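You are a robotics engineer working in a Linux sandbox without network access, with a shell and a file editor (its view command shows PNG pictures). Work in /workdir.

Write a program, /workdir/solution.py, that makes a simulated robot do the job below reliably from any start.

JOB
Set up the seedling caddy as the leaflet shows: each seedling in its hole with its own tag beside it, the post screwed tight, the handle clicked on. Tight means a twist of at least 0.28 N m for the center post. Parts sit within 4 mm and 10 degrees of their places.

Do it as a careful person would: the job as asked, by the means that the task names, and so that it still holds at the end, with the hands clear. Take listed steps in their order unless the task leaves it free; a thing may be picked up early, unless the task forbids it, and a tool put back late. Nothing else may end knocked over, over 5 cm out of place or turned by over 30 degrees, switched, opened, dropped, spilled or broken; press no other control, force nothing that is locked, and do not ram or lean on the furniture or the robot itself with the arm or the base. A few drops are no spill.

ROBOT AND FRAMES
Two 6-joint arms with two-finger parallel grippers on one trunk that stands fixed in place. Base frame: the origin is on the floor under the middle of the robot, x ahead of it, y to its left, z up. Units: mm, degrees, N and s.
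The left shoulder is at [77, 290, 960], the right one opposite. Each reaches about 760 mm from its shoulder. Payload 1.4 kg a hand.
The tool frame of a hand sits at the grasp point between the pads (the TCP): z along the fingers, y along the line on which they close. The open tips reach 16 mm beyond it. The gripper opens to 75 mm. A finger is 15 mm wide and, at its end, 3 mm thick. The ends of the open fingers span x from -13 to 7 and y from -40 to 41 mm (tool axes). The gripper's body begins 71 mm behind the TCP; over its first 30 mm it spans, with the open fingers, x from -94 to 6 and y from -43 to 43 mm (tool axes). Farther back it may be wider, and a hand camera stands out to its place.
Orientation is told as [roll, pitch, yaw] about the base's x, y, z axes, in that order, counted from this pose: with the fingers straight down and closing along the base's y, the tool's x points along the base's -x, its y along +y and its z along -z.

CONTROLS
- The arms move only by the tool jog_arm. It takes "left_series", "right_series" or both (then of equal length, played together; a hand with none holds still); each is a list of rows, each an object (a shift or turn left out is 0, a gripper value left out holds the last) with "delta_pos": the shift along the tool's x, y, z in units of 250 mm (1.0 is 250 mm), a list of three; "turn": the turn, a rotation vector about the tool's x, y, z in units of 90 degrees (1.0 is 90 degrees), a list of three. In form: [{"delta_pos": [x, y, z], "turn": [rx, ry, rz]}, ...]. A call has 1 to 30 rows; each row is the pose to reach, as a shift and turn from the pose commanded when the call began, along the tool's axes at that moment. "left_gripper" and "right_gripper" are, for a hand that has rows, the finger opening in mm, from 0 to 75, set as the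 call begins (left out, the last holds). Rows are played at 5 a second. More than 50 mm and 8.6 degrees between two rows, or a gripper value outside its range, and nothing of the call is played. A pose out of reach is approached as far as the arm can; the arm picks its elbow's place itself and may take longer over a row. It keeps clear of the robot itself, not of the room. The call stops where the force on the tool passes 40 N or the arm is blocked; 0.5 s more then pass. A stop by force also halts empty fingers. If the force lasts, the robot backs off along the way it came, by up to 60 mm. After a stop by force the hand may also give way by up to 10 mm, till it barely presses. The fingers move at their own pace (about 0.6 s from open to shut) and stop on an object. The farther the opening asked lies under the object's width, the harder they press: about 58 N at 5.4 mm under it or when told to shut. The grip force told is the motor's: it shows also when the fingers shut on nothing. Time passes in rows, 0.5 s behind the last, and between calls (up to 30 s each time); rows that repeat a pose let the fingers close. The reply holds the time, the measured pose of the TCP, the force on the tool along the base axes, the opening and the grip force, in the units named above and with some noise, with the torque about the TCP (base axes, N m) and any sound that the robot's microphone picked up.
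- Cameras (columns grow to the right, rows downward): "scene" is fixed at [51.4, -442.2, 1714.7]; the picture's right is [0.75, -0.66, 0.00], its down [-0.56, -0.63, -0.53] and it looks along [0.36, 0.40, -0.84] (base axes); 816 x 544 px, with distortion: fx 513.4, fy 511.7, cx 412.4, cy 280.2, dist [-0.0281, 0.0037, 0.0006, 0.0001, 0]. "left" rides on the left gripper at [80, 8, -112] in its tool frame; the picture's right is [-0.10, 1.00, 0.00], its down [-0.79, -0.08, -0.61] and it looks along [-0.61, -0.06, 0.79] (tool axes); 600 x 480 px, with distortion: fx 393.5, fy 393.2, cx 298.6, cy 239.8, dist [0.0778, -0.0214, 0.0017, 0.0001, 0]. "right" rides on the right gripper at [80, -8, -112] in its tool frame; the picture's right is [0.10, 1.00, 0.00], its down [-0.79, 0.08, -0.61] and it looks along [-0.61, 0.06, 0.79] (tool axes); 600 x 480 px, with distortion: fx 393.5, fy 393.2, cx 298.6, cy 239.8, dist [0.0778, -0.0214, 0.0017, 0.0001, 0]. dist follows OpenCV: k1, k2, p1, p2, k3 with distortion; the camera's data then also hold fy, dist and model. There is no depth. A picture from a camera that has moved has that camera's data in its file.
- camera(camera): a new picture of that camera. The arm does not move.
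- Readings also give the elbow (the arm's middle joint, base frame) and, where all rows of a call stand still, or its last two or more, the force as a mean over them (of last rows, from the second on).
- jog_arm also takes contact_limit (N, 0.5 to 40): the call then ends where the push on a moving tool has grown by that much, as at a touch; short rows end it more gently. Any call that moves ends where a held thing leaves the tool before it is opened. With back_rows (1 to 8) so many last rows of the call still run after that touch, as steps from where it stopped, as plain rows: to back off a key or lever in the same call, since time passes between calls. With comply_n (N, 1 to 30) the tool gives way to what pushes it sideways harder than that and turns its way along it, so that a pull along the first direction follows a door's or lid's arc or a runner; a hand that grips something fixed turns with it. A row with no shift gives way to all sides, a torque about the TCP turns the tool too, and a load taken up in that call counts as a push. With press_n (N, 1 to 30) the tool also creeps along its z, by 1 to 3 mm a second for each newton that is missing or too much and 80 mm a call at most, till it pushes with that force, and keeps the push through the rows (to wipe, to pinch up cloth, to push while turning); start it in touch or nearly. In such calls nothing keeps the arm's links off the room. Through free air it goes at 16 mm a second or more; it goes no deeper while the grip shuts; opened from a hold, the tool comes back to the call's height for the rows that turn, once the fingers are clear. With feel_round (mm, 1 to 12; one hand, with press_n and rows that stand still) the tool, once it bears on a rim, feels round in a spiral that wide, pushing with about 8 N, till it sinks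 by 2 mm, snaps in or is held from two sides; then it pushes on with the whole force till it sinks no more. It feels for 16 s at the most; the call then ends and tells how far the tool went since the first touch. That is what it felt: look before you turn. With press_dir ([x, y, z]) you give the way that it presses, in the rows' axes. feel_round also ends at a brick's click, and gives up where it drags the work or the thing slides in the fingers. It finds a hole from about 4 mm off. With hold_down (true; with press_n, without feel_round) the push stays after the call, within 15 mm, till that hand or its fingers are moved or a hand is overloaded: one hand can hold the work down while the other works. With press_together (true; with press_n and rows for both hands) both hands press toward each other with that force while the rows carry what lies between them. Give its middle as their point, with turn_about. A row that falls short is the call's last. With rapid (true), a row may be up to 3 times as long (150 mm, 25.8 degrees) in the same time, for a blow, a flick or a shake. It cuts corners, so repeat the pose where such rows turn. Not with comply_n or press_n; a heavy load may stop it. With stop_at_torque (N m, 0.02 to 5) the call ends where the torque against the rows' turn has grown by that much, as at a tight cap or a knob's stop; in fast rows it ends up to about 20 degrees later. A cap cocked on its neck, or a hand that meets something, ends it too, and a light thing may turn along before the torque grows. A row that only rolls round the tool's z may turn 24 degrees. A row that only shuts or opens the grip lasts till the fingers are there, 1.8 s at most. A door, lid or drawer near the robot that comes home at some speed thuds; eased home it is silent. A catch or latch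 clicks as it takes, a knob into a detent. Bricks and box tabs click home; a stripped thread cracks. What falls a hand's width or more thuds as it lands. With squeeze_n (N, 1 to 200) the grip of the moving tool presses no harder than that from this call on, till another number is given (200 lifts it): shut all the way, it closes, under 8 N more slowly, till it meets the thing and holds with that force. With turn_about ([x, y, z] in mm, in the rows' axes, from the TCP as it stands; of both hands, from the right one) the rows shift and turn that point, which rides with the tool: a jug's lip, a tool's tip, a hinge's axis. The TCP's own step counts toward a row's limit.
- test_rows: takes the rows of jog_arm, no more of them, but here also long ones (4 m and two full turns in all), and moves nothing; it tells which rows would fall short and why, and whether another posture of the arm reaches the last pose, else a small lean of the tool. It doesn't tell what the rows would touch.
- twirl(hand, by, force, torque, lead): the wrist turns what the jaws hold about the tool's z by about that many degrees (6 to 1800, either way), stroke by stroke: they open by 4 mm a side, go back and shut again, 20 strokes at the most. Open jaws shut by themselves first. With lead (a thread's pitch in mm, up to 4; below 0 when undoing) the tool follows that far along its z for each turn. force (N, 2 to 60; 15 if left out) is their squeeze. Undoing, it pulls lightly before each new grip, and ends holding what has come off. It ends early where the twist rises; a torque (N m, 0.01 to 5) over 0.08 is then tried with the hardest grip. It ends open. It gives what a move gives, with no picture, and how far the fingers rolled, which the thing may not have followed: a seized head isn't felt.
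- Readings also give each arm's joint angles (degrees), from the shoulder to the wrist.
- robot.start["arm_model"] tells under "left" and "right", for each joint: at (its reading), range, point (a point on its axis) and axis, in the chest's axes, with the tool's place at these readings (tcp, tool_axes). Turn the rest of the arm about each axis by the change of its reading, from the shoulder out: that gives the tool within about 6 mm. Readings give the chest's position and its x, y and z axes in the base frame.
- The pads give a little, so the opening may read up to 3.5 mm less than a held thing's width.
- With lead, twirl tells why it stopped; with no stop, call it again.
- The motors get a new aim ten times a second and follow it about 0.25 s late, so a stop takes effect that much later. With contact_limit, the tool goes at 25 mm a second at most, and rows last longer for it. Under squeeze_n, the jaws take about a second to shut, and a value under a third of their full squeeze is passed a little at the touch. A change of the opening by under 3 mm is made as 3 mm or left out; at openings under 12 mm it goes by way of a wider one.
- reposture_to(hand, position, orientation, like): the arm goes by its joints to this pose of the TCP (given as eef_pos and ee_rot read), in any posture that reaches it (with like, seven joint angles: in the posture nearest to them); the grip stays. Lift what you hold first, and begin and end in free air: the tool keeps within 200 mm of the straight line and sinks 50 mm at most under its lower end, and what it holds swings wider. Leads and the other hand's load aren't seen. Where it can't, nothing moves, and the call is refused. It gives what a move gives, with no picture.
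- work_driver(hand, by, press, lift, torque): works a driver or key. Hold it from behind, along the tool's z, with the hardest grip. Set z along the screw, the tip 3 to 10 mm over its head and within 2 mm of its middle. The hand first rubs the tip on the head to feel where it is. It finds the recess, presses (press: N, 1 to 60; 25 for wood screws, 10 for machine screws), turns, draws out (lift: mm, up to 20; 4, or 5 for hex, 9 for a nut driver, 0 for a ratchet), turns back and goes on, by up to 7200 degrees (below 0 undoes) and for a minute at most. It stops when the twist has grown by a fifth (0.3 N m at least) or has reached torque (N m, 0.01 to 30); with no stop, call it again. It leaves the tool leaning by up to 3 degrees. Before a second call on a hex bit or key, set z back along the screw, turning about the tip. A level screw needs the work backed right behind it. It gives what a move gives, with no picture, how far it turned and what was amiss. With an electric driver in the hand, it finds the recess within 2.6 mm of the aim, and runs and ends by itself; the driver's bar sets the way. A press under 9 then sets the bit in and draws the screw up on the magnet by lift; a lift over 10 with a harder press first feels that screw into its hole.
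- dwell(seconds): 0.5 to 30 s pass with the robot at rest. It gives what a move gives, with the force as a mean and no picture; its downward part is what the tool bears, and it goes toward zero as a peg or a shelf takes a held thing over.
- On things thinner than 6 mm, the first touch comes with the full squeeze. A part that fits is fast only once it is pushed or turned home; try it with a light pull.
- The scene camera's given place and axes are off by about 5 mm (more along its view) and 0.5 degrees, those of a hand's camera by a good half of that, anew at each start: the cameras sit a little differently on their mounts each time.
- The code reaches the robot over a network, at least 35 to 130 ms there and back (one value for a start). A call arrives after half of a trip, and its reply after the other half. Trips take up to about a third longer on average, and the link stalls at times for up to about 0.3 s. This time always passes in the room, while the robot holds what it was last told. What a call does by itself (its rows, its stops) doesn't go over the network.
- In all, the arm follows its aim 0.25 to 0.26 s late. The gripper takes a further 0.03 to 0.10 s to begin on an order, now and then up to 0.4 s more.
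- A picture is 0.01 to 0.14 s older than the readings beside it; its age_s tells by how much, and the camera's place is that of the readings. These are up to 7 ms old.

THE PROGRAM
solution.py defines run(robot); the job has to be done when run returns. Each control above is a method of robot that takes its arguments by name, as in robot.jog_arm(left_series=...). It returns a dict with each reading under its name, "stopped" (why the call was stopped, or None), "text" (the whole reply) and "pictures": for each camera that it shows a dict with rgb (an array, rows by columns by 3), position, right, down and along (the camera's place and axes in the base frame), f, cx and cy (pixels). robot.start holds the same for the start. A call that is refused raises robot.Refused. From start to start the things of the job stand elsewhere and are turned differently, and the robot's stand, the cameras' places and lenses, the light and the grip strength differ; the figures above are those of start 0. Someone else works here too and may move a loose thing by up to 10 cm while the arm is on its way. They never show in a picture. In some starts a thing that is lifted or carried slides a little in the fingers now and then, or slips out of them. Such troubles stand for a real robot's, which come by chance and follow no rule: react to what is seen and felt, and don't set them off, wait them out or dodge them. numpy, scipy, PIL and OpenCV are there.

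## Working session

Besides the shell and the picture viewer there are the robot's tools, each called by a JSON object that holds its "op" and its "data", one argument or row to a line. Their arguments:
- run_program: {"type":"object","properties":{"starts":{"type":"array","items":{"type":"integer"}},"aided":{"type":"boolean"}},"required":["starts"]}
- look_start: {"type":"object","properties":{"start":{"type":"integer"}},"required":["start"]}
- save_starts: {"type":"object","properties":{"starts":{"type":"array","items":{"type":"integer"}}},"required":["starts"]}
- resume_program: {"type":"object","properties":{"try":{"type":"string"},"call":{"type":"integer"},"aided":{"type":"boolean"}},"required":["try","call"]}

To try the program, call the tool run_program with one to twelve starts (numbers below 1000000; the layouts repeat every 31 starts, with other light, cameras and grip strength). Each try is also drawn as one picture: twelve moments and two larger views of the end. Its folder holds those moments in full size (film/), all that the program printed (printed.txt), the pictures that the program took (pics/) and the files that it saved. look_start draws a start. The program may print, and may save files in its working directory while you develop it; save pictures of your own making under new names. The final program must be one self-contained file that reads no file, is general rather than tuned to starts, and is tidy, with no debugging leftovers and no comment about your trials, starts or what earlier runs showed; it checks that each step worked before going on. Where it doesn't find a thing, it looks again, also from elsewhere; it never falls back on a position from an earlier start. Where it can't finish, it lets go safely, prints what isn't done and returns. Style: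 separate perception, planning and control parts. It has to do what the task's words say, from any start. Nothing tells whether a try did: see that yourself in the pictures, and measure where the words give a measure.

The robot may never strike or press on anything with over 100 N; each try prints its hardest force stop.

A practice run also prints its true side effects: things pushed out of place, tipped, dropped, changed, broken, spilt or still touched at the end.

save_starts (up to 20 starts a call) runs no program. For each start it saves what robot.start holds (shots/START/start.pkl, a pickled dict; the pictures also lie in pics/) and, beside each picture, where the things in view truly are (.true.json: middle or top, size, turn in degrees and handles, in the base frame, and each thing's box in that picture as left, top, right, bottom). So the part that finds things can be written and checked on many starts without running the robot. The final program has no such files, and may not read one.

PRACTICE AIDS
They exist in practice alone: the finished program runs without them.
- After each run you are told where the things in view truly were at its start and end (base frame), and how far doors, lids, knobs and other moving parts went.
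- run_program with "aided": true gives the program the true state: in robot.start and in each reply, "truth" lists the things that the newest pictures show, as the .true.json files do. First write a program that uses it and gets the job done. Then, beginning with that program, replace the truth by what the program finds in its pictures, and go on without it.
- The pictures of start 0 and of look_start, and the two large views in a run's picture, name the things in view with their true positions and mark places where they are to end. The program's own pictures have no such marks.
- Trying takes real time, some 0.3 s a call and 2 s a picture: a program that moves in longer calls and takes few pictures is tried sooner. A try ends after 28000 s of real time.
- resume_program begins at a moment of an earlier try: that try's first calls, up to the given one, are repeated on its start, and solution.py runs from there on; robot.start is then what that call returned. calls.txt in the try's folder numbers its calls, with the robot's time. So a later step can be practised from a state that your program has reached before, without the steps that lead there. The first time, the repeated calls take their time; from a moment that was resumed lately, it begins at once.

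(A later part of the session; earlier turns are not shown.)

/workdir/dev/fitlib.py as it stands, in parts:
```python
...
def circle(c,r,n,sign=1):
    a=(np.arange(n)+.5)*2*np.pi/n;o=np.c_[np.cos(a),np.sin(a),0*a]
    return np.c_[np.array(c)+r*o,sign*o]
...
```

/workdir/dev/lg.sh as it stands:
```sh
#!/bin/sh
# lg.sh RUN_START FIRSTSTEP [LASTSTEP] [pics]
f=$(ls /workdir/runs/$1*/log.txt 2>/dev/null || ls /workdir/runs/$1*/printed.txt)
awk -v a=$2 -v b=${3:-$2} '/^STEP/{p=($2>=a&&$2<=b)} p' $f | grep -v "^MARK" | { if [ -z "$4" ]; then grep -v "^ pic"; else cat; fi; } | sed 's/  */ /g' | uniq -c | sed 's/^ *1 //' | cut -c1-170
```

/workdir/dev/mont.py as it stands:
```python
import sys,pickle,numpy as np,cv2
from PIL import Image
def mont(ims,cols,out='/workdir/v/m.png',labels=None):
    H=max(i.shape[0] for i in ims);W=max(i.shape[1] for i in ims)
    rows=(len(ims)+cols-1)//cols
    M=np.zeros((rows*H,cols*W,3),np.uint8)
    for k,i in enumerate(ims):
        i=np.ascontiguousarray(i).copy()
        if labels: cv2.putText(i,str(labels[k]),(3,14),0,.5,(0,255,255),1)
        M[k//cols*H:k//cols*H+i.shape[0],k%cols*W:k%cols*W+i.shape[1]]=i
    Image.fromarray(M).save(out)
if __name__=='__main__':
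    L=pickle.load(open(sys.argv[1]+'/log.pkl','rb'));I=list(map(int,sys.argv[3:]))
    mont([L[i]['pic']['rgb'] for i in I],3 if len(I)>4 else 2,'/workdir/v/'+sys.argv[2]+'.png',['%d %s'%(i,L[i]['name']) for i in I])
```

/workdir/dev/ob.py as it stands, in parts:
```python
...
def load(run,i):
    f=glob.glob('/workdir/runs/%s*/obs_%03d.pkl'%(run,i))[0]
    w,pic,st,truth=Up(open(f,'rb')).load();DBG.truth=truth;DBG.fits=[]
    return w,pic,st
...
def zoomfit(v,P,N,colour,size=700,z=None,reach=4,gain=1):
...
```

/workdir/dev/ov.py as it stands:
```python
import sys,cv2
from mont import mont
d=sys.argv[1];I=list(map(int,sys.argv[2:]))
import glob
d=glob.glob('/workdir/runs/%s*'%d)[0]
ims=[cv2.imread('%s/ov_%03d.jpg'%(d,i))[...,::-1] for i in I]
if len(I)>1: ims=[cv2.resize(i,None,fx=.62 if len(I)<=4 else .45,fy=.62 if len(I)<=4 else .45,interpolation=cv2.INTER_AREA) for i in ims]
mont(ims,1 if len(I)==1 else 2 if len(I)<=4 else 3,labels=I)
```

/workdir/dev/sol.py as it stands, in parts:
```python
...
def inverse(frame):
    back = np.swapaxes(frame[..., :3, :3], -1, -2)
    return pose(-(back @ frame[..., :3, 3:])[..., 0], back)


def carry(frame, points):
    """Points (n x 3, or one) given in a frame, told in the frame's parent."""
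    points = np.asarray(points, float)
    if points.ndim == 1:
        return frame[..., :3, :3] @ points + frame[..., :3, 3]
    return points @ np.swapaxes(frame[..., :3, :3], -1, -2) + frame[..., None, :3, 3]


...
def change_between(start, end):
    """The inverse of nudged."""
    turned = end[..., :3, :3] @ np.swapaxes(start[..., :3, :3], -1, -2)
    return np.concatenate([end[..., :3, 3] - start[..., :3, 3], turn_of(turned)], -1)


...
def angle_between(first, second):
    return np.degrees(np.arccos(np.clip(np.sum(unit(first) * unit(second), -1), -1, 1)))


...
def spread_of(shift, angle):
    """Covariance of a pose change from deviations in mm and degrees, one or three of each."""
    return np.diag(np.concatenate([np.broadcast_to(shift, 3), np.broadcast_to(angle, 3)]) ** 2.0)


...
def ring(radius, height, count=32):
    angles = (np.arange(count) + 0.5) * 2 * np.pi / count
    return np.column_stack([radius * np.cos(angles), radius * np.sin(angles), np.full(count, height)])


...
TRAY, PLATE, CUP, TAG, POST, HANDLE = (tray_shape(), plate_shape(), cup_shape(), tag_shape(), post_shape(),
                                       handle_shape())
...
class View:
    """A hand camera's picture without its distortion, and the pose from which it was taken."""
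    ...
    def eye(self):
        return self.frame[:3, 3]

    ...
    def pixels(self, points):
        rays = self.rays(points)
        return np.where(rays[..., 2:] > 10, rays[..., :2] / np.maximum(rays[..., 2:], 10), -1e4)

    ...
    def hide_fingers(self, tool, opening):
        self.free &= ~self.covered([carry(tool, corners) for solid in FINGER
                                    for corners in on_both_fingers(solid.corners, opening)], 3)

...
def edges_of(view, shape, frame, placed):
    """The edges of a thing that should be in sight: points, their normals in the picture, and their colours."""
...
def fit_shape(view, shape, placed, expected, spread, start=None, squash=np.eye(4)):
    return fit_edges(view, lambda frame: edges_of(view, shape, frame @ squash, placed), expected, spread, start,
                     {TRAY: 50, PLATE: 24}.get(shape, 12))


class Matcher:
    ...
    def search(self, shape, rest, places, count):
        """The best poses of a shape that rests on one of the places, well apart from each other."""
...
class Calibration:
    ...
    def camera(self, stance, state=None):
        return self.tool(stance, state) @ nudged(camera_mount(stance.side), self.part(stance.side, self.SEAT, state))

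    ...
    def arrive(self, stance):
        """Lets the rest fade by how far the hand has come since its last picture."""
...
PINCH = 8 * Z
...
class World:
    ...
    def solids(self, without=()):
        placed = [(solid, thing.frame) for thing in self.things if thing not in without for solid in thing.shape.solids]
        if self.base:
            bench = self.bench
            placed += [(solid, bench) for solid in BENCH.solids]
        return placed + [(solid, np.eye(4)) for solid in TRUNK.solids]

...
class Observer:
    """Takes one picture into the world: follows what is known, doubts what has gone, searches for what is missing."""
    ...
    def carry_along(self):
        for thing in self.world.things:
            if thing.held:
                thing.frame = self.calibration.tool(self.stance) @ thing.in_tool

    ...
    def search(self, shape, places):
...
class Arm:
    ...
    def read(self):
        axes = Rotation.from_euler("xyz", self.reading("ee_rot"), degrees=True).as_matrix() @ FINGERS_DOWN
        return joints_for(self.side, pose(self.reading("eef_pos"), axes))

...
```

```bash
cd /workdir/dev; ./lg.sh 030_start86 5 5 pics| head -40; echo ......; ./lg.sh 030_start74 5 5 pics | head -30
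```

```text
STEP 5 set a kohlrabi seedling t=343 real 380
 pic 40 c164 R 0.1s 16 Se | 
PLAN t=352 kohlrabi seedling R cost 8.9 tilt 32>36 az -41>-34 [ 67.39 -277.72 17.52] STOPOVER
 before kohlrabi seedling seen [ 102.86 -455. 6.36] yaw 59.7 tilt 80.5 true [ 98. -499. 14.] yaw 179.0 tilt 80 err [ 3.01 0.64 -0.35]
 pic 41 c172 R 0.3s 16 Se | se:60/95 se:61/94 
 width 44.4 4.5 [-2.45 0.64 8.54 -0.37 -1.78 0.56]
 held kohlrabi seedling seen [ 106.17 -457.63 33.18] yaw 63.0 tilt 79.1 true [ 94. -498. 44.] yaw 179.0 tilt 81 err [ 9.64 -2.76 -2.49]
 pic 42 c174 R 0.3s 16 | se:56/96 se:56/95 
 down [-2.86 -1.52 -4.46] [-2.5, 0.0, 0.9]
 pic 43 c180 R 0.1s 16 Se | 
 after kohlrabi seedling seen [ 26.63 -276.25 16.62] yaw 93.9 tilt 81.2 true [ 25. -319. 24.] yaw -178.0 tilt 80 err [ 2.4 -0.72 -0.64]
 pic 44 c182 R 0.1s 16 Se | 
PLAN t=389 kohlrabi seedling R cost 2.2 tilt 33>50 az 67>15 [ 43. -80. 4.] 
 before kohlrabi seedling seen [ 28.79 -276.82 15.73] yaw 98.0 tilt 79.5 true [ 25. -319. 24.] yaw -178.0 tilt 80 err [ 4.35 -1.08 -0.21]
 pic 45 c191 R 0.5s 16 Se | se:59/90 se:80/89 
 width 42.1 8.7 [-6.26 0.39 14.76 1.46 -1.94 0.61]
 held kohlrabi seedling seen [ 31.53 -274.02 30.81] yaw 86.5 tilt 77.8 true [ 23. -319. 54.] yaw -176.0 tilt 80 err [ 9.15 1.98 -13.86]
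 pic 46 c194 R 0.4s 16 PlSeSeSeSe | pl:81/90 se:71/117 se:73/104 
 peck [0. 0.] [ 0.88 1.92 -4.81] [1.3, 1.1, 2.1]
 down [10.84 16.05 15.25] [0.1, 3.0, 1.2]
 pic 47 c204 R 1.0s 16 PlSeSeSe | pl:67/77 se:20/88 se:29/89 DOUBT kohlrabi seedling
 after kohlrabi seedling UNSEEN [ 3.08 -79.73 3.78] yaw -134.0 tilt 0.0 true [ 8. -64. 56.] yaw -28.0 tilt 40 err [ -4.92 -15.74 -8.22]
 pic 48 c207 R 0.8s 16 PlSeSeSeSeSeTa | pl:218/252 se:27/66 se:30/68 DOUBT kohlrabi seedling
 pic 49 c209 R 0.8s 16 PoPlSeSeSeSeSe | pl:286/298 se:20/76 se:32/75 DOUBT kohlrabi seedling
 pic 50 c211 R 0.9s 16 PlSeSeSeSeSe | pl:248/273 se:14/74 se:14/74 DOUBT kohlrabi seedling
 pic 51 c213 R 0.8s 16 PlSeSeSeSeTa | pl:28/34 se:11/73 se:12/73 DOUBT kohlrabi seedling
 pic 52 c215 R 0.1s 16 Se | DOUBT kohlrabi seedling
 pic 53 c217 R 0.1s 16 | DOUBT kohlrabi seedling
 pic 54 c219 R 0.3s 16 SeSeTaTaTaTa | DOUBT kohlrabi seedling
 pic 55 c221 R 0.5s 16 PlSeSeSeSeSe | pl:160/166 se:8/22 se:7/25 DOUBT kohlrabi seedling
 pic 56 c223 R 0.6s 16 PlSeSeSeSe | pl:62/70 se:29/75 se:31/77 DOUBT kohlrabi seedling
 pic 57 c225 R 0.5s 16 PlSeSeSe | pl:45/60 se:9/31 se:10/31 DOUBT kohlrabi seedling
 pic 58 c227 R 0.9s 16 PlSeSeSeSeTaTaTaTaSeTa | pl:170/174 DOUBT kohlrabi seedling
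 pic 59 c229 R 0.9s 16 PlSeSeSeSeSe | pl:76/80 se:22/76 se:27/73 DOUBT kohlrabi seedling
 pic 60 c231 R 0.1s 16 Se | DOUBT kohlrabi seedling
 pic 61 c233 R 0.2s 16 | DOUBT kohlrabi seedling
 pic 62 c235 R 0.1s 16 Ta | DOUBT kohlrabi seedling
 pic 63 c237 R 0.1s 16 | DOUBT kohlrabi seedling
 pic 64 c239 R 0.1s 16 SeTa | DOUBT kohlrabi seedling
 pic 65 c241 R 0.3s 16 SeSeTaTaTaTa | DOUBT kohlrabi seedling
......
STEP 5 set a kohlrabi seedling t=234 real 240
 pic 32 c119 R 0.1s 16 Se | 
PLAN t=239 kohlrabi seedling R cost 1.5 tilt 40>40 az -31>30 [ 43. -80. 4.] 
 before kohlrabi seedling seen [ 101.27 -393.19 -0.34] yaw -1.3 tilt 0.3 true [ 101. -394. 44.] yaw -97.0 tilt 0 err [ 0.51 0.7 -0.34]
 pic 33 c126 R 0.3s 16 Se | se:64/117 se:95/133 
 width 41.9 9.8 [-4.15 0.36 12.46 0.42 2.04 -0.46]
 held kohlrabi seedling seen [ 107.34 -396.61 21.7 ] yaw -1.1 tilt 3.6 true [ 98. -393. 72.] yaw -97.0 tilt 2 err [12.04 -4.01 -6.38]
 pic 34 c128 R 0.5s 16 PlSeSeSe | pl:142/150 se:98/143 se:96/143 
 peck [0. 0.] [ 1.38 0.16 -6.36] [3.9, 0.6, 1.2]
 down [13.92 11.5 15.76] [1.2, 1.2, 2.8]
 pic 35 c136 R 0.5s 16 SePlSeSe | pl:160/169 se:24/75 se:23/71 DOUBT kohlrabi seedling
 after kohlrabi seedling UNSEEN [ -0.25 -78.4 4.04] yaw 74.5 tilt 0.0 true [ 11. -67. 56.] yaw -24.0 tilt 40 err [-11.25 -11.4 -7.96]
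 pic 36 c139 R 0.8s 16 SePlSeSeSeTa | pl:193/210 se:12/76 se:18/76 DOUBT kohlrabi seedling
 pic 37 c141 R 0.8s 16 PoSePlSeSe | pl:340/350 se:13/76 se:36/77 DOUBT kohlrabi seedling
 pic 38 c143 R 0.8s 16 PlSeSeSeTaTa | pl:281/286 se:29/56 se:30/68 DOUBT kohlrabi seedling
 pic 39 c146 R 0.5s 16 SePlSeSeSeSe | pl:23/25 se:8/35 se:16/31 DOUBT kohlrabi seedling
 pic 40 c148 R 0.1s 16 Se | DOUBT kohlrabi seedling
 pic 41 c150 R 0.2s 16 | DOUBT kohlrabi seedling
 pic 42 c152 R 0.3s 16 SeSeTaTaSe | DOUBT kohlrabi seedling
 pic 43 c154 R 0.7s 16 SePlSeSeSe | pl:201/208 se:7/34 se:12/42 DOUBT kohlrabi seedling
 pic 44 c156 R 0.6s 16 SePlSeSeSeSe | pl:44/50 se:16/64 se:21/64 DOUBT kohlrabi seedling
 pic 45 c158 R 0.1s 16 SeSe | DOUBT kohlrabi seedling
 pic 46 c160 R 0.6s 16 PoSePlSeSeSeTaTaSe | pl:153/169 se:20/50 se:19/50 DOUBT kohlrabi seedling
 pic 47 c162 R 0.6s 16 SePlSeSeSe | pl:112/114 se:18/76 se:30/76 DOUBT kohlrabi seedling
 pic 48 c164 R 0.1s 16 Se | DOUBT kohlrabi seedling
 pic 49 c166 R 0.1s 16 Se | DOUBT kohlrabi seedling
 pic 50 c168 R 0.2s 16 TaSe | DOUBT kohlrabi seedling
 pic 51 c170 R 0.1s 16 | DOUBT kohlrabi seedling
 pic 52 c172 R 0.1s 16 TaSe | DOUBT kohlrabi seedling
 pic 53 c174 R 0.3s 16 SeSeTaTaTa | DOUBT kohlrabi seedling
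```

```bash
cd /workdir/dev; python3 ov.py 030_start74 32 33 34 35; grep -h "width" /workdir/runs/030_start*/printed.txt | awk '$2>40' | awk '{print $2,$3,$4,$5,$6,$7,$8,$9,$10}' | sort -n | head -100 | column -c 200
```

```text
bash: column: command not found
```

View /workdir/v/m.png

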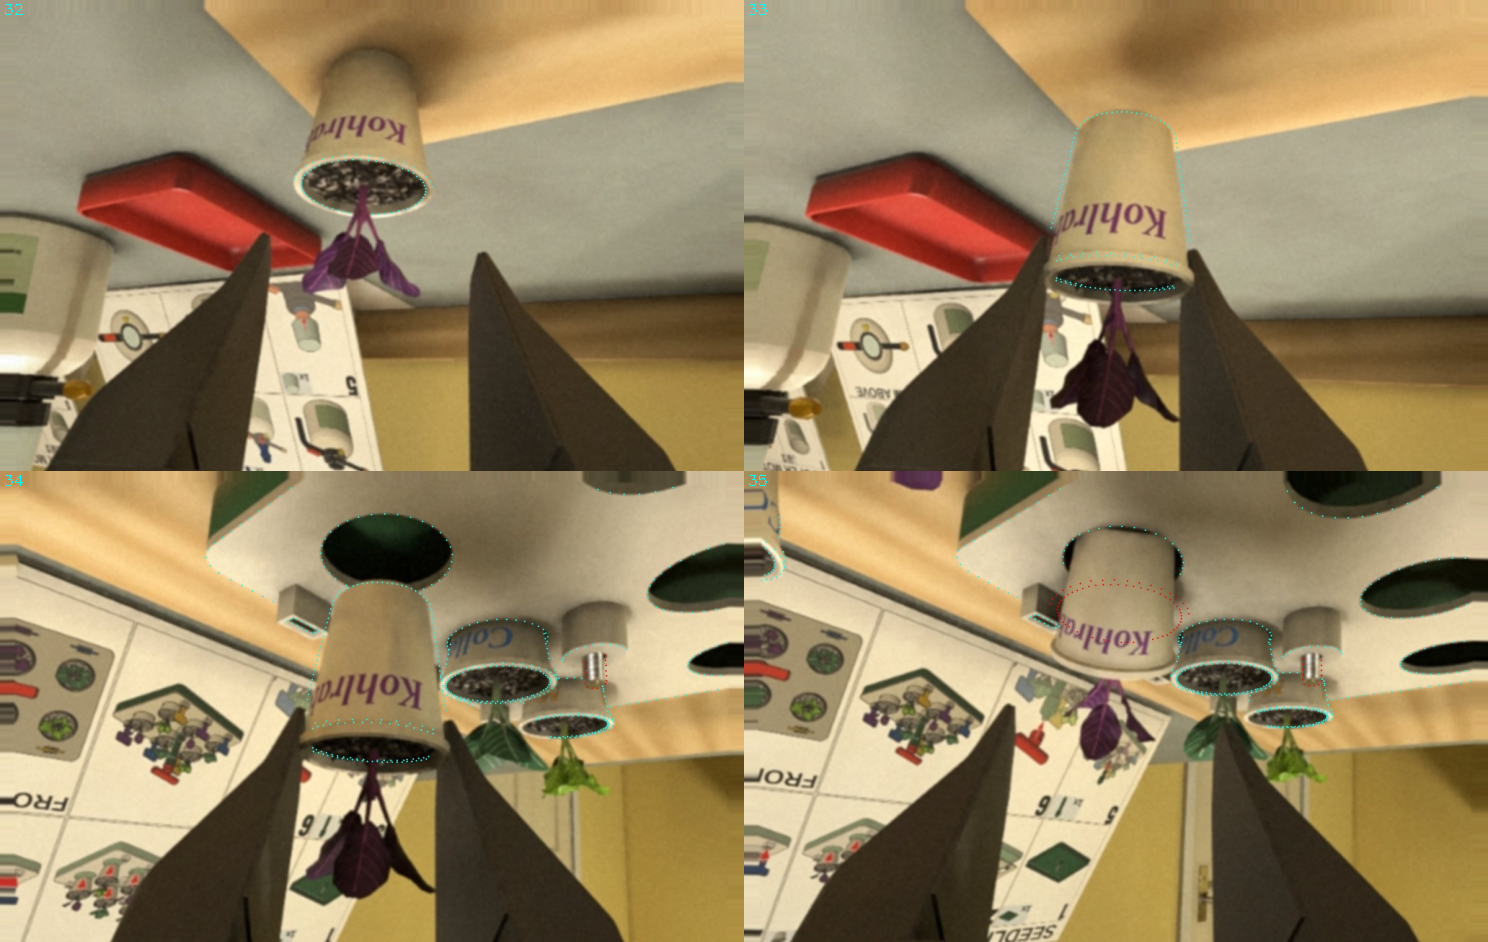

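```bash
cd /workdir/dev; cat > t23.py <<'E'
import glob,re,numpy as np
rows=[]
for d in sorted(glob.glob('/workdir/runs/030_*')):
    L=open(d+'/printed.txt').read().split('\n');plan=None
    for i,l in enumerate(L):
        if l.startswith('PLAN'): plan=l
        if l.strip().startswith('width') and 'seedling' in plan:
            n=[float(x) for x in re.findall(r'-?\d+\.?\d*',l)]
            e=[float(x) for x in re.findall(r'-?\d+\.?\d*',L[i+1].split('err')[1])] if 'err' in L[i+1] else [0,0,0]
            t=re.search(r'tilt (\d+)>(\d+) az (-?\d+)',plan).groups()
            rows.append((n[0],n[1],int(t[0]),n[2:8],e,d[-2:],'UNSEEN' in L[i+1]))
for r in sorted(rows,key=lambda r:(r[2],r[0])): print('%.1f %4.1f t%2d'%r[:3],np.round(r[3][0:5:2],1),'err',np.round(r[4],1),r[5],'UNSEEN'*r[6])
E
python3 t23.py | sed 's/  */ /g'
```

```text
43.0 5.1 t 0 [-0.4 1.5 1.2] err [ 1.7 -1.2 0.6] 80 
43.6 4.7 t 0 [-1.9 -3.1 0.2] err [1.9 0.6 0.9] 83 
43.9 4.0 t 0 [-0.9 -1.5 2.2] err [1.9 1.5 0.7] 68 
44.0 5.0 t 0 [-0.4 -3. 1.9] err [-9.7 -0. 2.1] 72 
44.0 5.5 t 0 [-1.3 -1.4 0.9] err [ 2.1 0.1 -0.1] 76 
44.2 4.8 t 0 [-0.6 -1.6 1.6] err [1.2 0.3 0.5] 83 
44.8 4.1 t 0 [-0.1 0.1 1.5] err [-5.9 -0.1 1.8] 72 
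42.7 4.9 t 1 [-3.6 0.9 -1.1] err [4.2 0.5 0.5] 84 
42.4 7.6 t 5 [-0.4 -2.8 1.3] err [-0. -1.9 -0.3] 92 
42.9 5.1 t 5 [-0.8 -1.9 2.1] err [0.7 0.9 2.8] 84 
43.7 6.1 t 5 [-1. -1.4 0.3] err [-10.1 -0.7 3.1] 72 
43.9 5.5 t 5 [1.1 0.1 1.7] err [ 1.7 -1.4 1.5] 83 
43.5 5.2 t 7 [1.8 8. 0.5] err [ 3.4 0.5 -4.1] 69 
43.7 6.1 t 9 [-4.2 8.5 3.1] err [-2. -1.6 -7.7] 72 
42.9 5.7 t10 [ 0.2 -2.8 2.3] err [ 0.9 -0.3 1.1] 63 
44.5 3.3 t10 [-1.2 -0.3 -0.8] err [ 0.3 0.6 -0.2] 68 
41.5 8.5 t15 [-2. 0.9 -0.2] err [2.1 1.5 0.3] 64 
42.5 7.0 t15 [-1.8 -0.1 0.6] err [ 3. -0.9 0.8] 64 
44.2 4.3 t15 [-1.2 -2. -0.4] err [-0.2 0.6 1.2] 83 
44.2 5.7 t15 [-1.8 -1.6 0.9] err [1.2 2.5 0.8] 83 
43.0 5.5 t20 [-0.7 -1.3 0.6] err [-0.1 0.8 1.8] 68 
43.5 4.7 t20 [-0.9 -2.9 0.9] err [1.3 1.7 1.3] 80 
43.7 4.3 t20 [ 0.8 -1.3 0.2] err [-1.3 -0.2 1.2] 68 
43.7 4.2 t20 [4. 0.4 1.8] err [1.9 1.6 0.7] 84 
44.0 5.7 t20 [-5.7 1.6 1.2] err [-12.6 3. -0.4] 72 
44.0 4.7 t20 [-1.1 -2. 0.5] err [ 0.8 1.4 -0.7] 76 
44.2 4.8 t20 [-0.5 0.3 1.1] err [ 0.6 -0.5 0.7] 86 
45.6 3.6 t20 [-1.7 -1.4 0. ] err [ 1.5 -2.6 1.1] 92 UNSEEN
43.8 5.4 t24 [-0.4 0.3 -0.8] err [ 2. -0. 1.6] 64 
43.4 5.9 t25 [ 0.6 -2.7 1. ] err [ 1.6 -0. 1.4] 76 
43.5 4.9 t25 [-2.2 -1.8 0.3] err [2.4 1.1 3.5] 84 
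43.7 4.5 t25 [ 1.3 -1.7 1.1] err [-0.2 0.4 2.5] 68 
43.7 5.8 t25 [ 2.7 -1.6 1.4] err [1.4 1.2 1.3] 69 
44.0 4.3 t25 [-1.3 -2.4 0.1] err [ 0.1 -0.1 1.7] 63 
44.3 3.8 t25 [ 0.1 -2.7 1.4] err [1.1 1.4 2.7] 84 
44.8 4.1 t25 [-0. -1.8 2. ] err [ 0.8 0.8 -0.2] 69 
44.8 4.1 t25 [ 2.7 -1.3 0.9] err [-9. -1.2 3.9] 72 
42.7 5.6 t30 [1.6 0.6 1.8] err [-0.1 -1.4 -0.6] 68 
43.5 4.5 t30 [1.2 5.2 0.3] err [ 3.6 -1.7 -2.3] 63 
43.6 4.7 t30 [ 0.1 -1.8 0.6] err [ 0.1 -0.1 0.4] 83 
43.7 5.6 t30 [-3.9 -1.9 0.2] err [ 2. -0.1 1. ] 76 
43.8 4.6 t30 [-0.7 -2.1 1.8] err [ 0.8 -0.4 -0.3] 80 
43.9 4.8 t30 [-0.5 1.9 1.4] err [ 1.3 -0.4 0.3] 69 
44.0 5.1 t30 [ 1.2 -1.4 0.8] err [ 0.8 -1.2 1.2] 92 
44.2 4.1 t30 [ 1.8 -0.7 1.6] err [ 1.5 0. -1. ] 86 
44.3 5.4 t30 [ 2.4 -2.3 0.7] err [1.4 1.8 0.1] 92 
44.3 5.1 t30 [1.3 0.1 0.8] err [ 1. -1.6 -1.8] 92 
44.8 3.3 t30 [-1.5 0.3 -0.1] err [-0.9 0.4 0.6] 80 
44.4 4.5 t32 [-2.4 8.5 -1.8] err [ 9.6 -2.8 -2.5] 86 
42.1 8.7 t33 [-6.3 14.8 -1.9] err [ 9.2 2. -13.9] 86 
42.8 6.5 t35 [-5. 3.8 0.3] err [ 4.3 1.3 -1.1] 69 
42.8 5.4 t35 [-3.1 6.9 0.5] err [ 7. -2.4 -3. ] 80 
43.5 5.0 t35 [-3.9 4.1 0.7] err [ 4.9 -3.4 -1.2] 84 
43.8 5.3 t35 [-4.2 3.2 0.7] err [ 2.6 -2.9 -0.6] 74 
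44.0 5.0 t35 [-4. 0.9 0.8] err [ 4. -1.3 -1. ] 76 
44.3 5.5 t35 [-2.2 0.4 0.8] err [-9.4 2.3 1.8] 72 
44.6 3.9 t35 [-4.2 -0.2 0.9] err [ 3.6 0.4 -0. ] 63 
44.5 4.5 t36 [-0.9 1.9 -0.4] err [ 1.8 -0.9 -2.9] 69 
44.2 5.5 t39 [-3.9 3.9 -0.1] err [4.2 2.4 0.6] 64 
41.9 9.8 t40 [-4.2 12.5 2. ] err [12. -4. -6.4] 74 
43.7 4.8 t40 [-1.4 1.9 1. ] err [ 3.3 2.1 -1.1] 69 
43.9 5.5 t40 [-1.6 3.7 1.1] err [ 8. 1.7 -2.5] 86 
44.0 3.5 t40 [-1.2 4.1 1.5] err [ 5.4 -3.6 -1.2] 63 
44.0 5.6 t40 [-4.4 2.1 0.6] err [ 5.8 -3.9 -1. ] 64 
44.0 5.7 t40 [-5.7 -0.4 -0.1] err [ 3.5 -1.1 0.6] 64 
44.0 4.6 t40 [0.8 3.7 1.1] err [ 2.8 -3.5 -0.7] 76 
44.1 5.0 t40 [0.6 6.3 1. ] err [ 1.3 -3.3 -1.4] 69 
43.7 5.5 t44 [-4. 3.3 -0.6] err [ 2.4 3.8 -1.6] 92 
43.8 4.5 t44 [-4.3 5.2 -1.8] err [ 1.1 4.6 -0.6] 80 
44.2 5.0 t49 [-1.6 4.2 -1.4] err [ 5.1 -0.2 -1. ] 64 
44.2 4.9 t49 [-2.6 4.9 -1.8] err [ 4.7 -0.1 -1.5] 74 
44.4 4.2 t49 [-4.4 3. -1.3] err [ 2.3 1.9 -1.6] 86 
44.3 3.3 t50 [ 1.3 -1.6 -0.8] err [0. 1.3 0.6] 63 
44.2 3.2 t60 [1.7 3.8 0.1] err [ 0.2 -1.2 -1.6] 80 
```

```bash
cd /workdir/dev; cat > t24.py <<'E'
from ob import *
import re
from scipy.optimize import least_squares
out=[]
for d in sorted(glob.glob('/workdir/runs/030_*')):
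    if d.endswith('72'): continue
    L=open(d+'/printed.txt').read().split('\n');plan=None
    for i,l in enumerate(L):
        if l.startswith('PLAN'): plan=l
        if l.startswith(' pic'): k=int(l.split()[1])
        if l.strip().startswith('width') and 'seedling' in plan:
            w,pic,st=load(d.split('/')[-1],k);v=View(pic);o=Observer(w,v,st)
            w.calibration.arrive(st);v.frame=w.calibration.camera(st);o.carry_along();v.hide_fingers(w.calibration.tool(st),st.opening)
            t=[t for t in w.things if t.held][0]
            if t.tilt>20: continue
            ac=t.in_tool[1,:3];al=np.cross(ac,Z)
            tool=w.calibration.tool(st)
            tilt=angle_between(tool[:3,2],-Z)
            lever=np.eye(6);lever[:3,3:]=np.radians(np.cross(np.eye(3),t.in_tool[:3,3]-PINCH)).T;lever=np.kron(np.eye(2),tool[:3,:3])@lever
            sp=lever@spread_of((1.5,.5,1.5),(1.5,4,1.5))@lever.T
            best=[]
            for a in np.arange(0.04,0.2,0.02):
              for b in (0,0.5,1):
                sq=np.eye(4);sq[:3,:3]+=a*(b*np.outer(al,al)-np.outer(ac,ac))
                f=fit_shape(v,CUP,w.solids([t]),t.frame,sp,None,sq)
                ch=change_between(t.in_tool,inverse(tool)@f.frame)
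                best.append((f.agreed/f.seen,a,b,ch[[0,2,4]]))
            best.sort(key=lambda r:-r[0])
            out.append((st.opening,tilt,d[-2:],k,best))
import pickle;pickle.dump(out,open('/tmp/sq.pkl','wb'))
for op,tilt,d,k,best in sorted(out,key=lambda r:r[0]):
    print('%.1f t%2.0f %s/%d'%(op,tilt,d,k),' | '.join('%.2f a%.2f b%.1f %s'%(q,a,b,np.round(c,0)) for q,a,b,c in best[:2]))
E
time python3 t24.py | sed 's/  */ /g'
```

```text
41.5 t15 64/30 0.76 a0.08 b1.0 [-2. -1. -0.] | 0.74 a0.08 b0.5 [-3. -1. -2.]
41.9 t39 74/33 0.82 a0.12 b1.0 [-2. 2. 2.] | 0.82 a0.14 b0.5 [-1. 1. 2.]
42.4 t 5 92/43 0.92 a0.06 b0.0 [-2. -0. -3.] | 0.89 a0.06 b0.5 [-1. -0. -1.]
42.5 t14 64/55 0.96 a0.08 b0.0 [-4. 0. -3.] | 0.96 a0.10 b0.5 [-2. -1. -0.]
42.7 t29 68/23 0.84 a0.10 b0.0 [ 0. -0. -0.] | 0.84 a0.10 b0.5 [ 1. -1. 1.]
42.7 t 1 84/44 1.00 a0.08 b0.5 [-4. -1. -4.] | 0.97 a0.08 b1.0 [-2. -0. -0.]
42.8 t34 69/40 0.84 a0.08 b1.0 [-4. 3. 0.] | 0.83 a0.10 b1.0 [-4. 3. 1.]
42.8 t34 80/46 0.79 a0.04 b1.0 [-1. 0. 1.] | 0.79 a0.10 b0.0 [-1. -0. -1.]
42.9 t10 63/68 0.94 a0.18 b0.0 [ 5. -1. 6.] | 0.91 a0.10 b0.0 [-3. -1. -2.]
42.9 t 5 84/40 0.96 a0.18 b0.0 [ 5. -1. 7.] | 0.96 a0.16 b0.0 [ 5. -0. 6.]
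43.0 t20 68/27 0.78 a0.04 b0.0 [-2. 0. -2.] | 0.78 a0.04 b0.5 [-2. 0. -1.]
43.0 t 0 80/50 0.85 a0.10 b0.5 [-0. -1. 0.] | 0.83 a0.14 b0.0 [ 2. -2. 1.]
43.4 t24 76/26 0.66 a0.10 b0.0 [-1. -1. -1.] | 0.66 a0.10 b0.5 [ 0. -1. 1.]
43.5 t20 80/41 0.76 a0.10 b0.5 [ 0. -1. 1.] | 0.75 a0.10 b0.0 [-1. -0. -1.]
43.5 t34 84/23 0.65 a0.08 b1.0 [-4. 3. 1.] | 0.64 a0.10 b0.0 [-3. 1. -0.]
43.5 t24 84/32 0.77 a0.08 b0.5 [-2. -1. -1.] | 0.77 a0.08 b1.0 [-1. -2. 1.]
43.6 t30 83/22 0.77 a0.08 b0.5 [-1. -1. -0.] | 0.77 a0.08 b1.0 [-0. -2. 1.]
43.6 t 0 83/42 0.95 a0.06 b1.0 [-2. -1. -0.] | 0.93 a0.14 b0.0 [6. 0. 6.]
43.7 t25 68/31 0.79 a0.06 b1.0 [-1. -2. 1.] | 0.79 a0.08 b0.0 [-1. -2. -1.]
43.7 t20 68/35 0.76 a0.06 b1.0 [ 0. -1. -0.] | 0.75 a0.06 b0.0 [-1. -0. -3.]
43.7 t38 69/24 0.79 a0.06 b1.0 [-2. 1. 1.] | 0.78 a0.08 b0.0 [-2. 0. 0.]
43.7 t25 69/36 0.77 a0.08 b0.5 [-0. -1. 0.] | 0.77 a0.08 b0.0 [-1. -1. -1.]
43.7 t29 76/34 0.71 a0.08 b1.0 [-1. -0. 0.] | 0.71 a0.10 b0.0 [-1. -0. -2.]
43.7 t20 84/36 0.92 a0.08 b0.0 [-2. -0. -1.] | 0.90 a0.08 b1.0 [ 0. -1. 2.]
43.7 t44 92/22 0.95 a0.08 b1.0 [-3. 4. -1.] | 0.95 a0.10 b1.0 [-1. 0. 2.]
43.8 t23 64/51 0.78 a0.06 b0.5 [-2. -0. -2.] | 0.77 a0.06 b0.0 [-3. 0. -3.]
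43.8 t35 74/29 0.72 a0.14 b0.5 [ 2. -4. 1.] | 0.72 a0.06 b0.0 [-4. 3. -1.]
43.8 t30 80/27 0.78 a0.10 b1.0 [ 1. -1. 2.] | 0.78 a0.12 b0.5 [ 1. -2. 2.]
43.8 t44 80/32 0.97 a0.08 b1.0 [-3. 4. -1.] | 0.97 a0.10 b0.5 [-2. 1. 0.]
43.9 t 0 68/39 0.91 a0.14 b0.0 [6. 1. 7.] | 0.90 a0.12 b0.0 [4. 2. 6.]
43.9 t30 69/28 0.77 a0.08 b0.0 [-1. 1. -0.] | 0.77 a0.08 b1.0 [ 1. -0. 2.]
43.9 t 4 83/30 0.94 a0.12 b0.0 [4. 1. 6.] | 0.91 a0.16 b0.0 [ 6. -1. 6.]
43.9 t39 86/25 0.70 a0.08 b0.0 [-3. 3. 0.] | 0.70 a0.08 b0.5 [-3. 3. 1.]
44.0 t40 63/51 0.87 a0.08 b0.0 [-2. 1. 1.] | 0.87 a0.08 b0.5 [-2. 2. 1.]
44.0 t24 63/64 0.79 a0.06 b1.0 [-1. -1. -0.] | 0.79 a0.08 b0.0 [-2. -1. -2.]
44.0 t39 64/34 0.84 a0.10 b0.0 [-2. -1. -0.] | 0.83 a0.10 b0.5 [-2. -0. 0.]
44.0 t38 64/46 0.83 a0.06 b1.0 [-2. 1. -0.] | 0.82 a0.08 b0.5 [-2. 0. -0.]
44.0 t39 76/22 0.86 a0.08 b0.0 [-1. 1. 0.] | 0.84 a0.06 b1.0 [-2. 3. 1.]
44.0 t34 76/30 0.86 a0.08 b1.0 [-3. 2. 0.] | 0.82 a0.12 b0.0 [-1. -1. -1.]
44.0 t 0 76/38 0.90 a0.08 b1.0 [ 0. -0. 2.] | 0.87 a0.06 b0.0 [-5. -0. -4.]
44.0 t20 76/45 0.85 a0.06 b1.0 [-0. -1. 0.] | 0.84 a0.04 b0.0 [-2. 0. -3.]
44.0 t30 92/34 0.82 a0.08 b0.0 [-1. -1. -1.] | 0.82 a0.08 b0.5 [-0. -2. 0.]
44.2 t49 64/24 1.00 a0.08 b0.5 [-3. 2. -1.] | 1.00 a0.08 b1.0 [-3. 2. -0.]
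44.2 t38 64/38 0.74 a0.10 b0.0 [-2. 1. -1.] | 0.72 a0.08 b1.0 [-3. 2. -0.]
44.2 t48 74/24 0.99 a0.06 b1.0 [-4. 5. -3.] | 0.99 a0.08 b0.0 [-3. 3. -2.]
44.2 t59 80/23 0.95 a0.10 b0.0 [-0. 0. -1.] | 0.94 a0.08 b1.0 [-1. 2. -0.]
44.2 t15 83/26 0.87 a0.08 b1.0 [ 0. -2. -0.] | 0.82 a0.04 b0.5 [-2. -0. -3.]
44.2 t15 83/34 0.86 a0.06 b0.0 [-2. 0. -2.] | 0.86 a0.06 b0.5 [-1. 0. -1.]
44.2 t 0 83/38 0.94 a0.14 b0.0 [6. 0. 7.] | 0.90 a0.16 b0.0 [ 7. -1. 7.]
44.2 t30 86/29 0.78 a0.06 b0.0 [ 0. -1. -0.] | 0.78 a0.06 b0.5 [ 1. -1. 1.]
44.2 t19 86/33 0.86 a0.06 b1.0 [-1. -1. 1.] | 0.86 a0.12 b0.0 [-2. -2. -2.]
44.3 t49 63/22 0.86 a0.12 b0.0 [-3. 0. -2.] | 0.86 a0.04 b0.0 [-2. -0. -1.]
44.3 t25 84/27 0.71 a0.04 b0.0 [-2. -0. -1.] | 0.71 a0.04 b0.5 [-1. -1. -0.]
44.3 t30 92/26 0.70 a0.04 b1.0 [-1. -0. -0.] | 0.70 a0.06 b0.5 [-1. -1. -0.]
44.4 t49 86/37 0.90 a0.08 b0.5 [-2. 2. -1.] | 0.90 a0.06 b0.0 [-3. 5. -4.]
44.5 t10 68/43 1.00 a0.08 b0.0 [-1. 1. -1.] | 1.00 a0.10 b0.0 [ 1. -0. 1.]
44.6 t35 63/60 0.79 a0.10 b0.0 [-1. -0. -0.] | 0.79 a0.08 b1.0 [-2. 2. 1.]
44.8 t25 69/52 0.79 a0.06 b0.0 [-1. 0. -0.] | 0.79 a0.06 b0.5 [ 0. -0. 1.]
44.8 t30 80/54 0.75 a0.08 b0.5 [ 0. -1. 0.] | 0.75 a0.08 b0.0 [-0. -1. -1.]
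45.6 t20 92/38 0.77 a0.04 b0.0 [-1. -1. -2.] | 0.77 a0.04 b0.5 [-1. -1. -1.]
real	0m39.564s
user	0m39.975s
sys	0m0.430s
```

```bash
cd /workdir/dev; cat > t25.py <<'E'
from ob import *
ims=[]
for run,k in (('030_start74',33),('030_start80',23),('030_start64',24),('030_start64',30),('030_start84',44),('030_start86',33)):
    w,pic,st=load(run,k);v=View(pic);o=Observer(w,v,st)
    w.calibration.arrive(st);v.frame=w.calibration.camera(st);o.carry_along()
    t=[t for t in w.things if t.held][0]
    P=carry(t.frame,np.vstack([ring(16.9,0,40),ring(23.9,44,40),ring(25.5,44,40),ring(25.5,47,40),ring(20.4,22,40)]))
    u=v.pixels(P);lo=np.maximum(u.min(0)-15,0).astype(int);hi=np.minimum(u.max(0)+15,v.size).astype(int);z=480/max(hi-lo)
    im=cv2.resize(np.clip(v.rgb*1.2,0,255).astype(np.uint8)[lo[1]:hi[1],lo[0]:hi[0]],None,fx=z,fy=z,interpolation=cv2.INTER_CUBIC)
    for a in u: cv2.circle(im,tuple(np.round((a-lo+.5)*z-.5).astype(int).tolist()),1,(0,255,255),-1)
    ims.append(im)
mont(ims,3)
E
python3 t25.py
```

```text
(no output)
```

View /workdir/v/m.png

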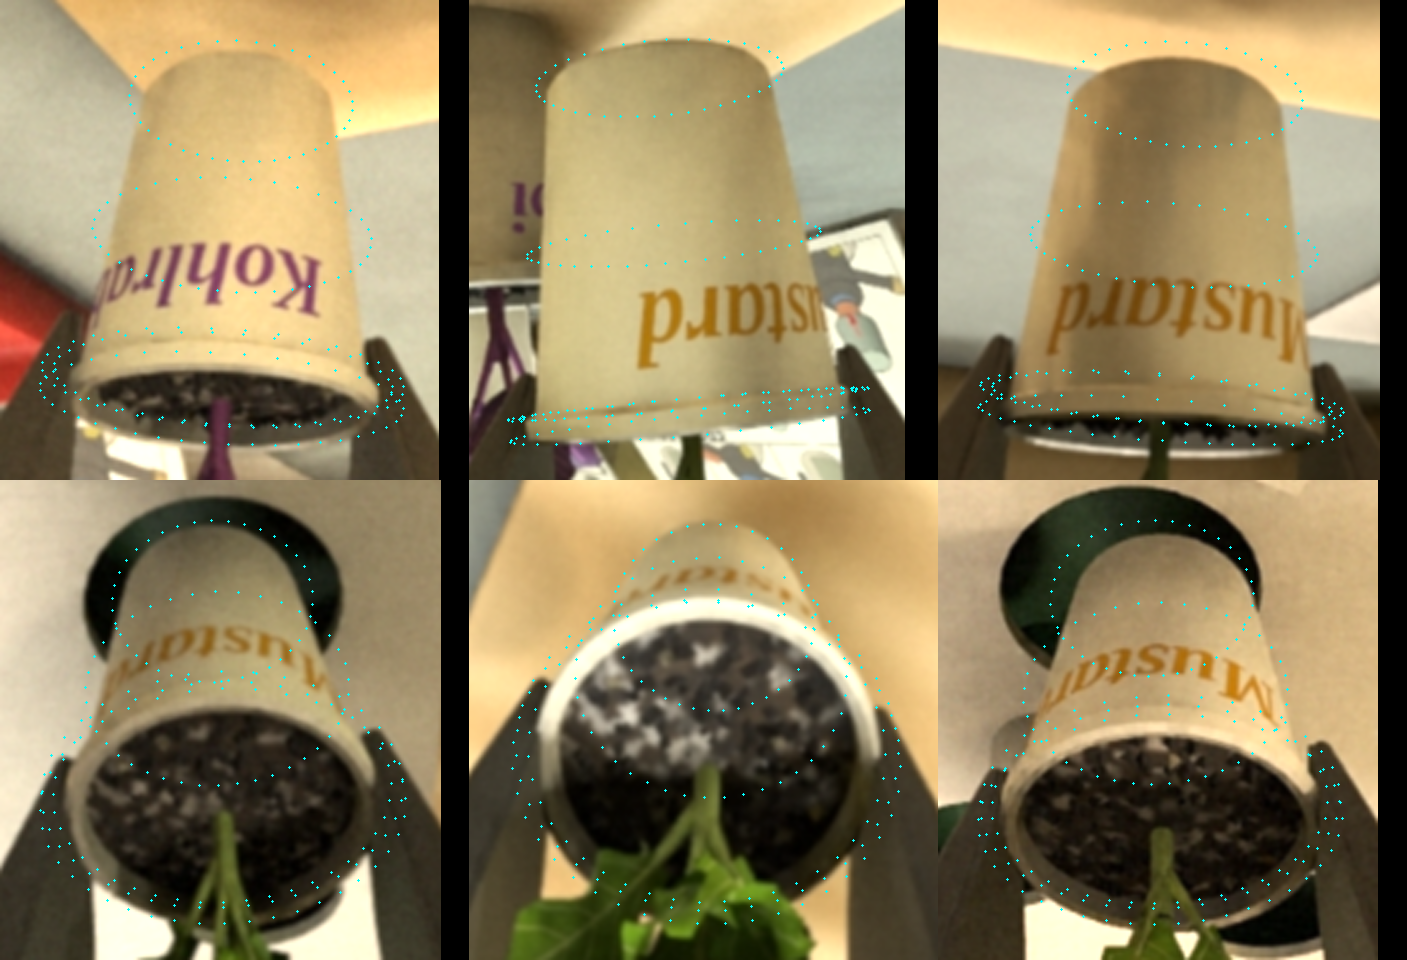

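```bash
cd /workdir/dev; cat > t26.py <<'E'
from ob import *
import re,pickle
data=[]
for d in sorted(glob.glob('/workdir/runs/030_*')):
    if d.endswith('72'): continue
    L=open(d+'/printed.txt').read().split('\n');plan=None
    for i,l in enumerate(L):
        if l.startswith('PLAN'): plan=l
        if l.startswith(' pic'): k=int(l.split()[1])
        if l.strip().startswith('width') and 'seedling' in plan:
            w,pic,st=load(d.split('/')[-1],k);v=View(pic);o=Observer(w,v,st)
            w.calibration.arrive(st);v.frame=w.calibration.camera(st);o.carry_along();v.hide_fingers(w.calibration.tool(st),st.opening)
            t=[t for t in w.things if t.held][0]
            if t.tilt>20: continue
            data.append((w,v,st,t,d[-2:],k))
def run(a,b,c,sel):
    Q=[];C=[]
    for w,v,st,t,d,k in sel:
        ac=t.in_tool[1,:3];al=np.cross(ac,Z);tool=w.calibration.tool(st)
        lever=np.eye(6);lever[:3,3:]=np.radians(np.cross(np.eye(3),t.in_tool[:3,3]-PINCH)).T;lever=np.kron(np.eye(2),tool[:3,:3])@lever
        sp=lever@spread_of((1.5,.5,1.5),(1.5,3,1.5))@lever.T
        sq=np.eye(4);sq[:3,:3]+=b*np.outer(al,al)-a*np.outer(ac,ac)+c*np.outer(Z,Z);sq[2,3]=-23.5*c
        f=fit_shape(v,CUP,w.solids([t]),t.frame,sp,None,sq)
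        m=inverse(t.frame)@f.frame;ch=carry(m,23.5*Z)-23.5*Z
        al=al*np.sign(al@t.in_tool[0,:3]+1e-9)
        Q.append(f.quality);C.append([ch@al,ch[2],change_between(t.in_tool,inverse(tool)@f.frame)[4]])
    return np.mean(Q),np.mean(C,0),np.std(C,0)
tl=lambda x:angle_between(x[0].calibration.tool(x[2])[:3,2],-Z)
for name,sel in (('side',[x for x in data if tl(x)>33][:14]),('mid',[x for x in data if 18<tl(x)<33][:10]),('top',[x for x in data if tl(x)<18][:10])):
    print(name,len(sel))
    R=[(run(a,b,c,sel),a,b,c) for a in (.07,.11,.14,.17) for b in (0,.04,.08) for c in (0,.04,.08)]
    for r in sorted(R,key=lambda r:-r[0][0])[:7]: print('  %.3f'%r[0][0],r[0][1],r[0][2],r[1:])
E
time python3 t26.py | sed 's/  */ /g'
```

```text
side 14
 0.805 [-5.24 -1.11 0.03] [2.03 0.87 0.95] (0.07, 0.04, 0.04)
 0.803 [-3.9 -0.12 0.62] [1.57 0.6 1.04] (0.07, 0.08, 0)
 0.803 [-0.62 0.93 0.05] [1.06 0.73 0.68] (0.11, 0, 0)
 0.800 [-4.89 -0.88 -0.6 ] [1.69 0.84 0.76] (0.07, 0, 0.04)
 0.790 [-3.52 -0.04 -0.03] [1.73 0.64 1.63] (0.07, 0.04, 0)
 0.776 [-0.99 0.79 0.73] [1.38 0.88 1.01] (0.11, 0.04, 0)
 0.763 [-3.08 0.26 -0.63] [1.54 0.75 1.23] (0.07, 0, 0)
mid 10
 0.756 [-0.01 0.9 -0.04] [0.38 0.78 0.91] (0.07, 0.04, 0)
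 0.752 [ 1.01 -0.62 1.35] [0.39 0.74 0.76] (0.07, 0.08, 0.08)
 0.748 [-0.26 0.97 -1.31] [0.36 0.78 1.07] (0.07, 0, 0)
 0.747 [0.31 0.91 1.17] [0.37 0.76 0.79] (0.07, 0.08, 0)
 0.746 [ 0.03 0.19 -1.22] [0.38 0.78 1.05] (0.07, 0, 0.04)
 0.744 [ 0.39 -0.55 -1.1 ] [0.46 0.76 1.04] (0.07, 0, 0.08)
 0.743 [0.45 0.21 0.09] [0.42 0.73 0.91] (0.07, 0.04, 0.04)
top 10
 0.846 [-1.35 0.59 -0.78] [0.82 0.67 0.82] (0.07, 0.04, 0)
 0.844 [-0.87 0.5 1.37] [0.69 0.7 0.96] (0.07, 0.08, 0)
 0.843 [-1.86 0.55 -2.92] [1.01 0.9 0.99] (0.07, 0, 0)
 0.842 [-0.14 0.46 -1.92] [0.94 0.37 1.39] (0.11, 0, 0.08)
 0.838 [-0.32 0.88 -0.96] [1.3 1.75 3.49] (0.11, 0, 0)
 0.837 [ 0.01 -0.59 1.85] [0.71 0.54 1.05] (0.07, 0.08, 0.08)
 0.835 [-0.42 -0.04 1.61] [0.66 0.62 1. ] (0.07, 0.08, 0.04)
real	0m36.379s
user	0m36.845s
sys	0m0.416s
```

```bash
cd /workdir/dev; cat > t25.py <<'E'
from ob import *
ims=[]
for run,k in (('030_start74',33),('030_start64',30),('030_start86',33)):
  for a,b in ((.07,.04),(.14,0.0)):
    w,pic,st=load(run,k);v=View(pic);o=Observer(w,v,st)
    w.calibration.arrive(st);v.frame=w.calibration.camera(st);o.carry_along();v.hide_fingers(w.calibration.tool(st),st.opening)
    t=[t for t in w.things if t.held][0]
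    ac=t.in_tool[1,:3];al=np.cross(ac,Z);tool=w.calibration.tool(st)
    lever=np.eye(6);lever[:3,3:]=np.radians(np.cross(np.eye(3),t.in_tool[:3,3]-PINCH)).T;lever=np.kron(np.eye(2),tool[:3,:3])@lever
    sp=lever@spread_of((1.5,.5,1.5),(1.5,3,1.5))@lever.T
    sq=np.eye(4);sq[:3,:3]+=b*np.outer(al,al)-a*np.outer(ac,ac)
    f=fit_shape(v,CUP,w.solids([t]),t.frame,sp,None,sq)
    print(run,k,a,f.agreed,f.seen,change_between(t.in_tool,inverse(tool)@f.frame))
    ims.append(zoomfit(v,*edges_of(v,CUP,f.frame@sq,w.solids([t])),size=480,gain=1.2))
mont(ims[::2]+ims[1::2],3)
E
python3 t25.py
```

```text
030_start74 33 0.07 83 122 [-5.08 -0.02  5.66  1.78  0.86  0.97]
030_start74 33 0.14 103 129 [-0.95 -0.36  0.06  0.52  0.91 -0.42]
030_start64 30 0.07 31 43 [-3.15  1.04 -0.23 -0.27 -1.63  0.24]
030_start64 30 0.14 29 47 [-3.29  0.29 -1.35  0.72 -3.52  0.3 ]
030_start86 33 0.07 41 49 [-1.23 -0.48 -0.71  0.46  0.04 -0.23]
030_start86 33 0.14 40 52 [-1.25  0.13 -2.51 -0.41 -1.82  0.13]
```

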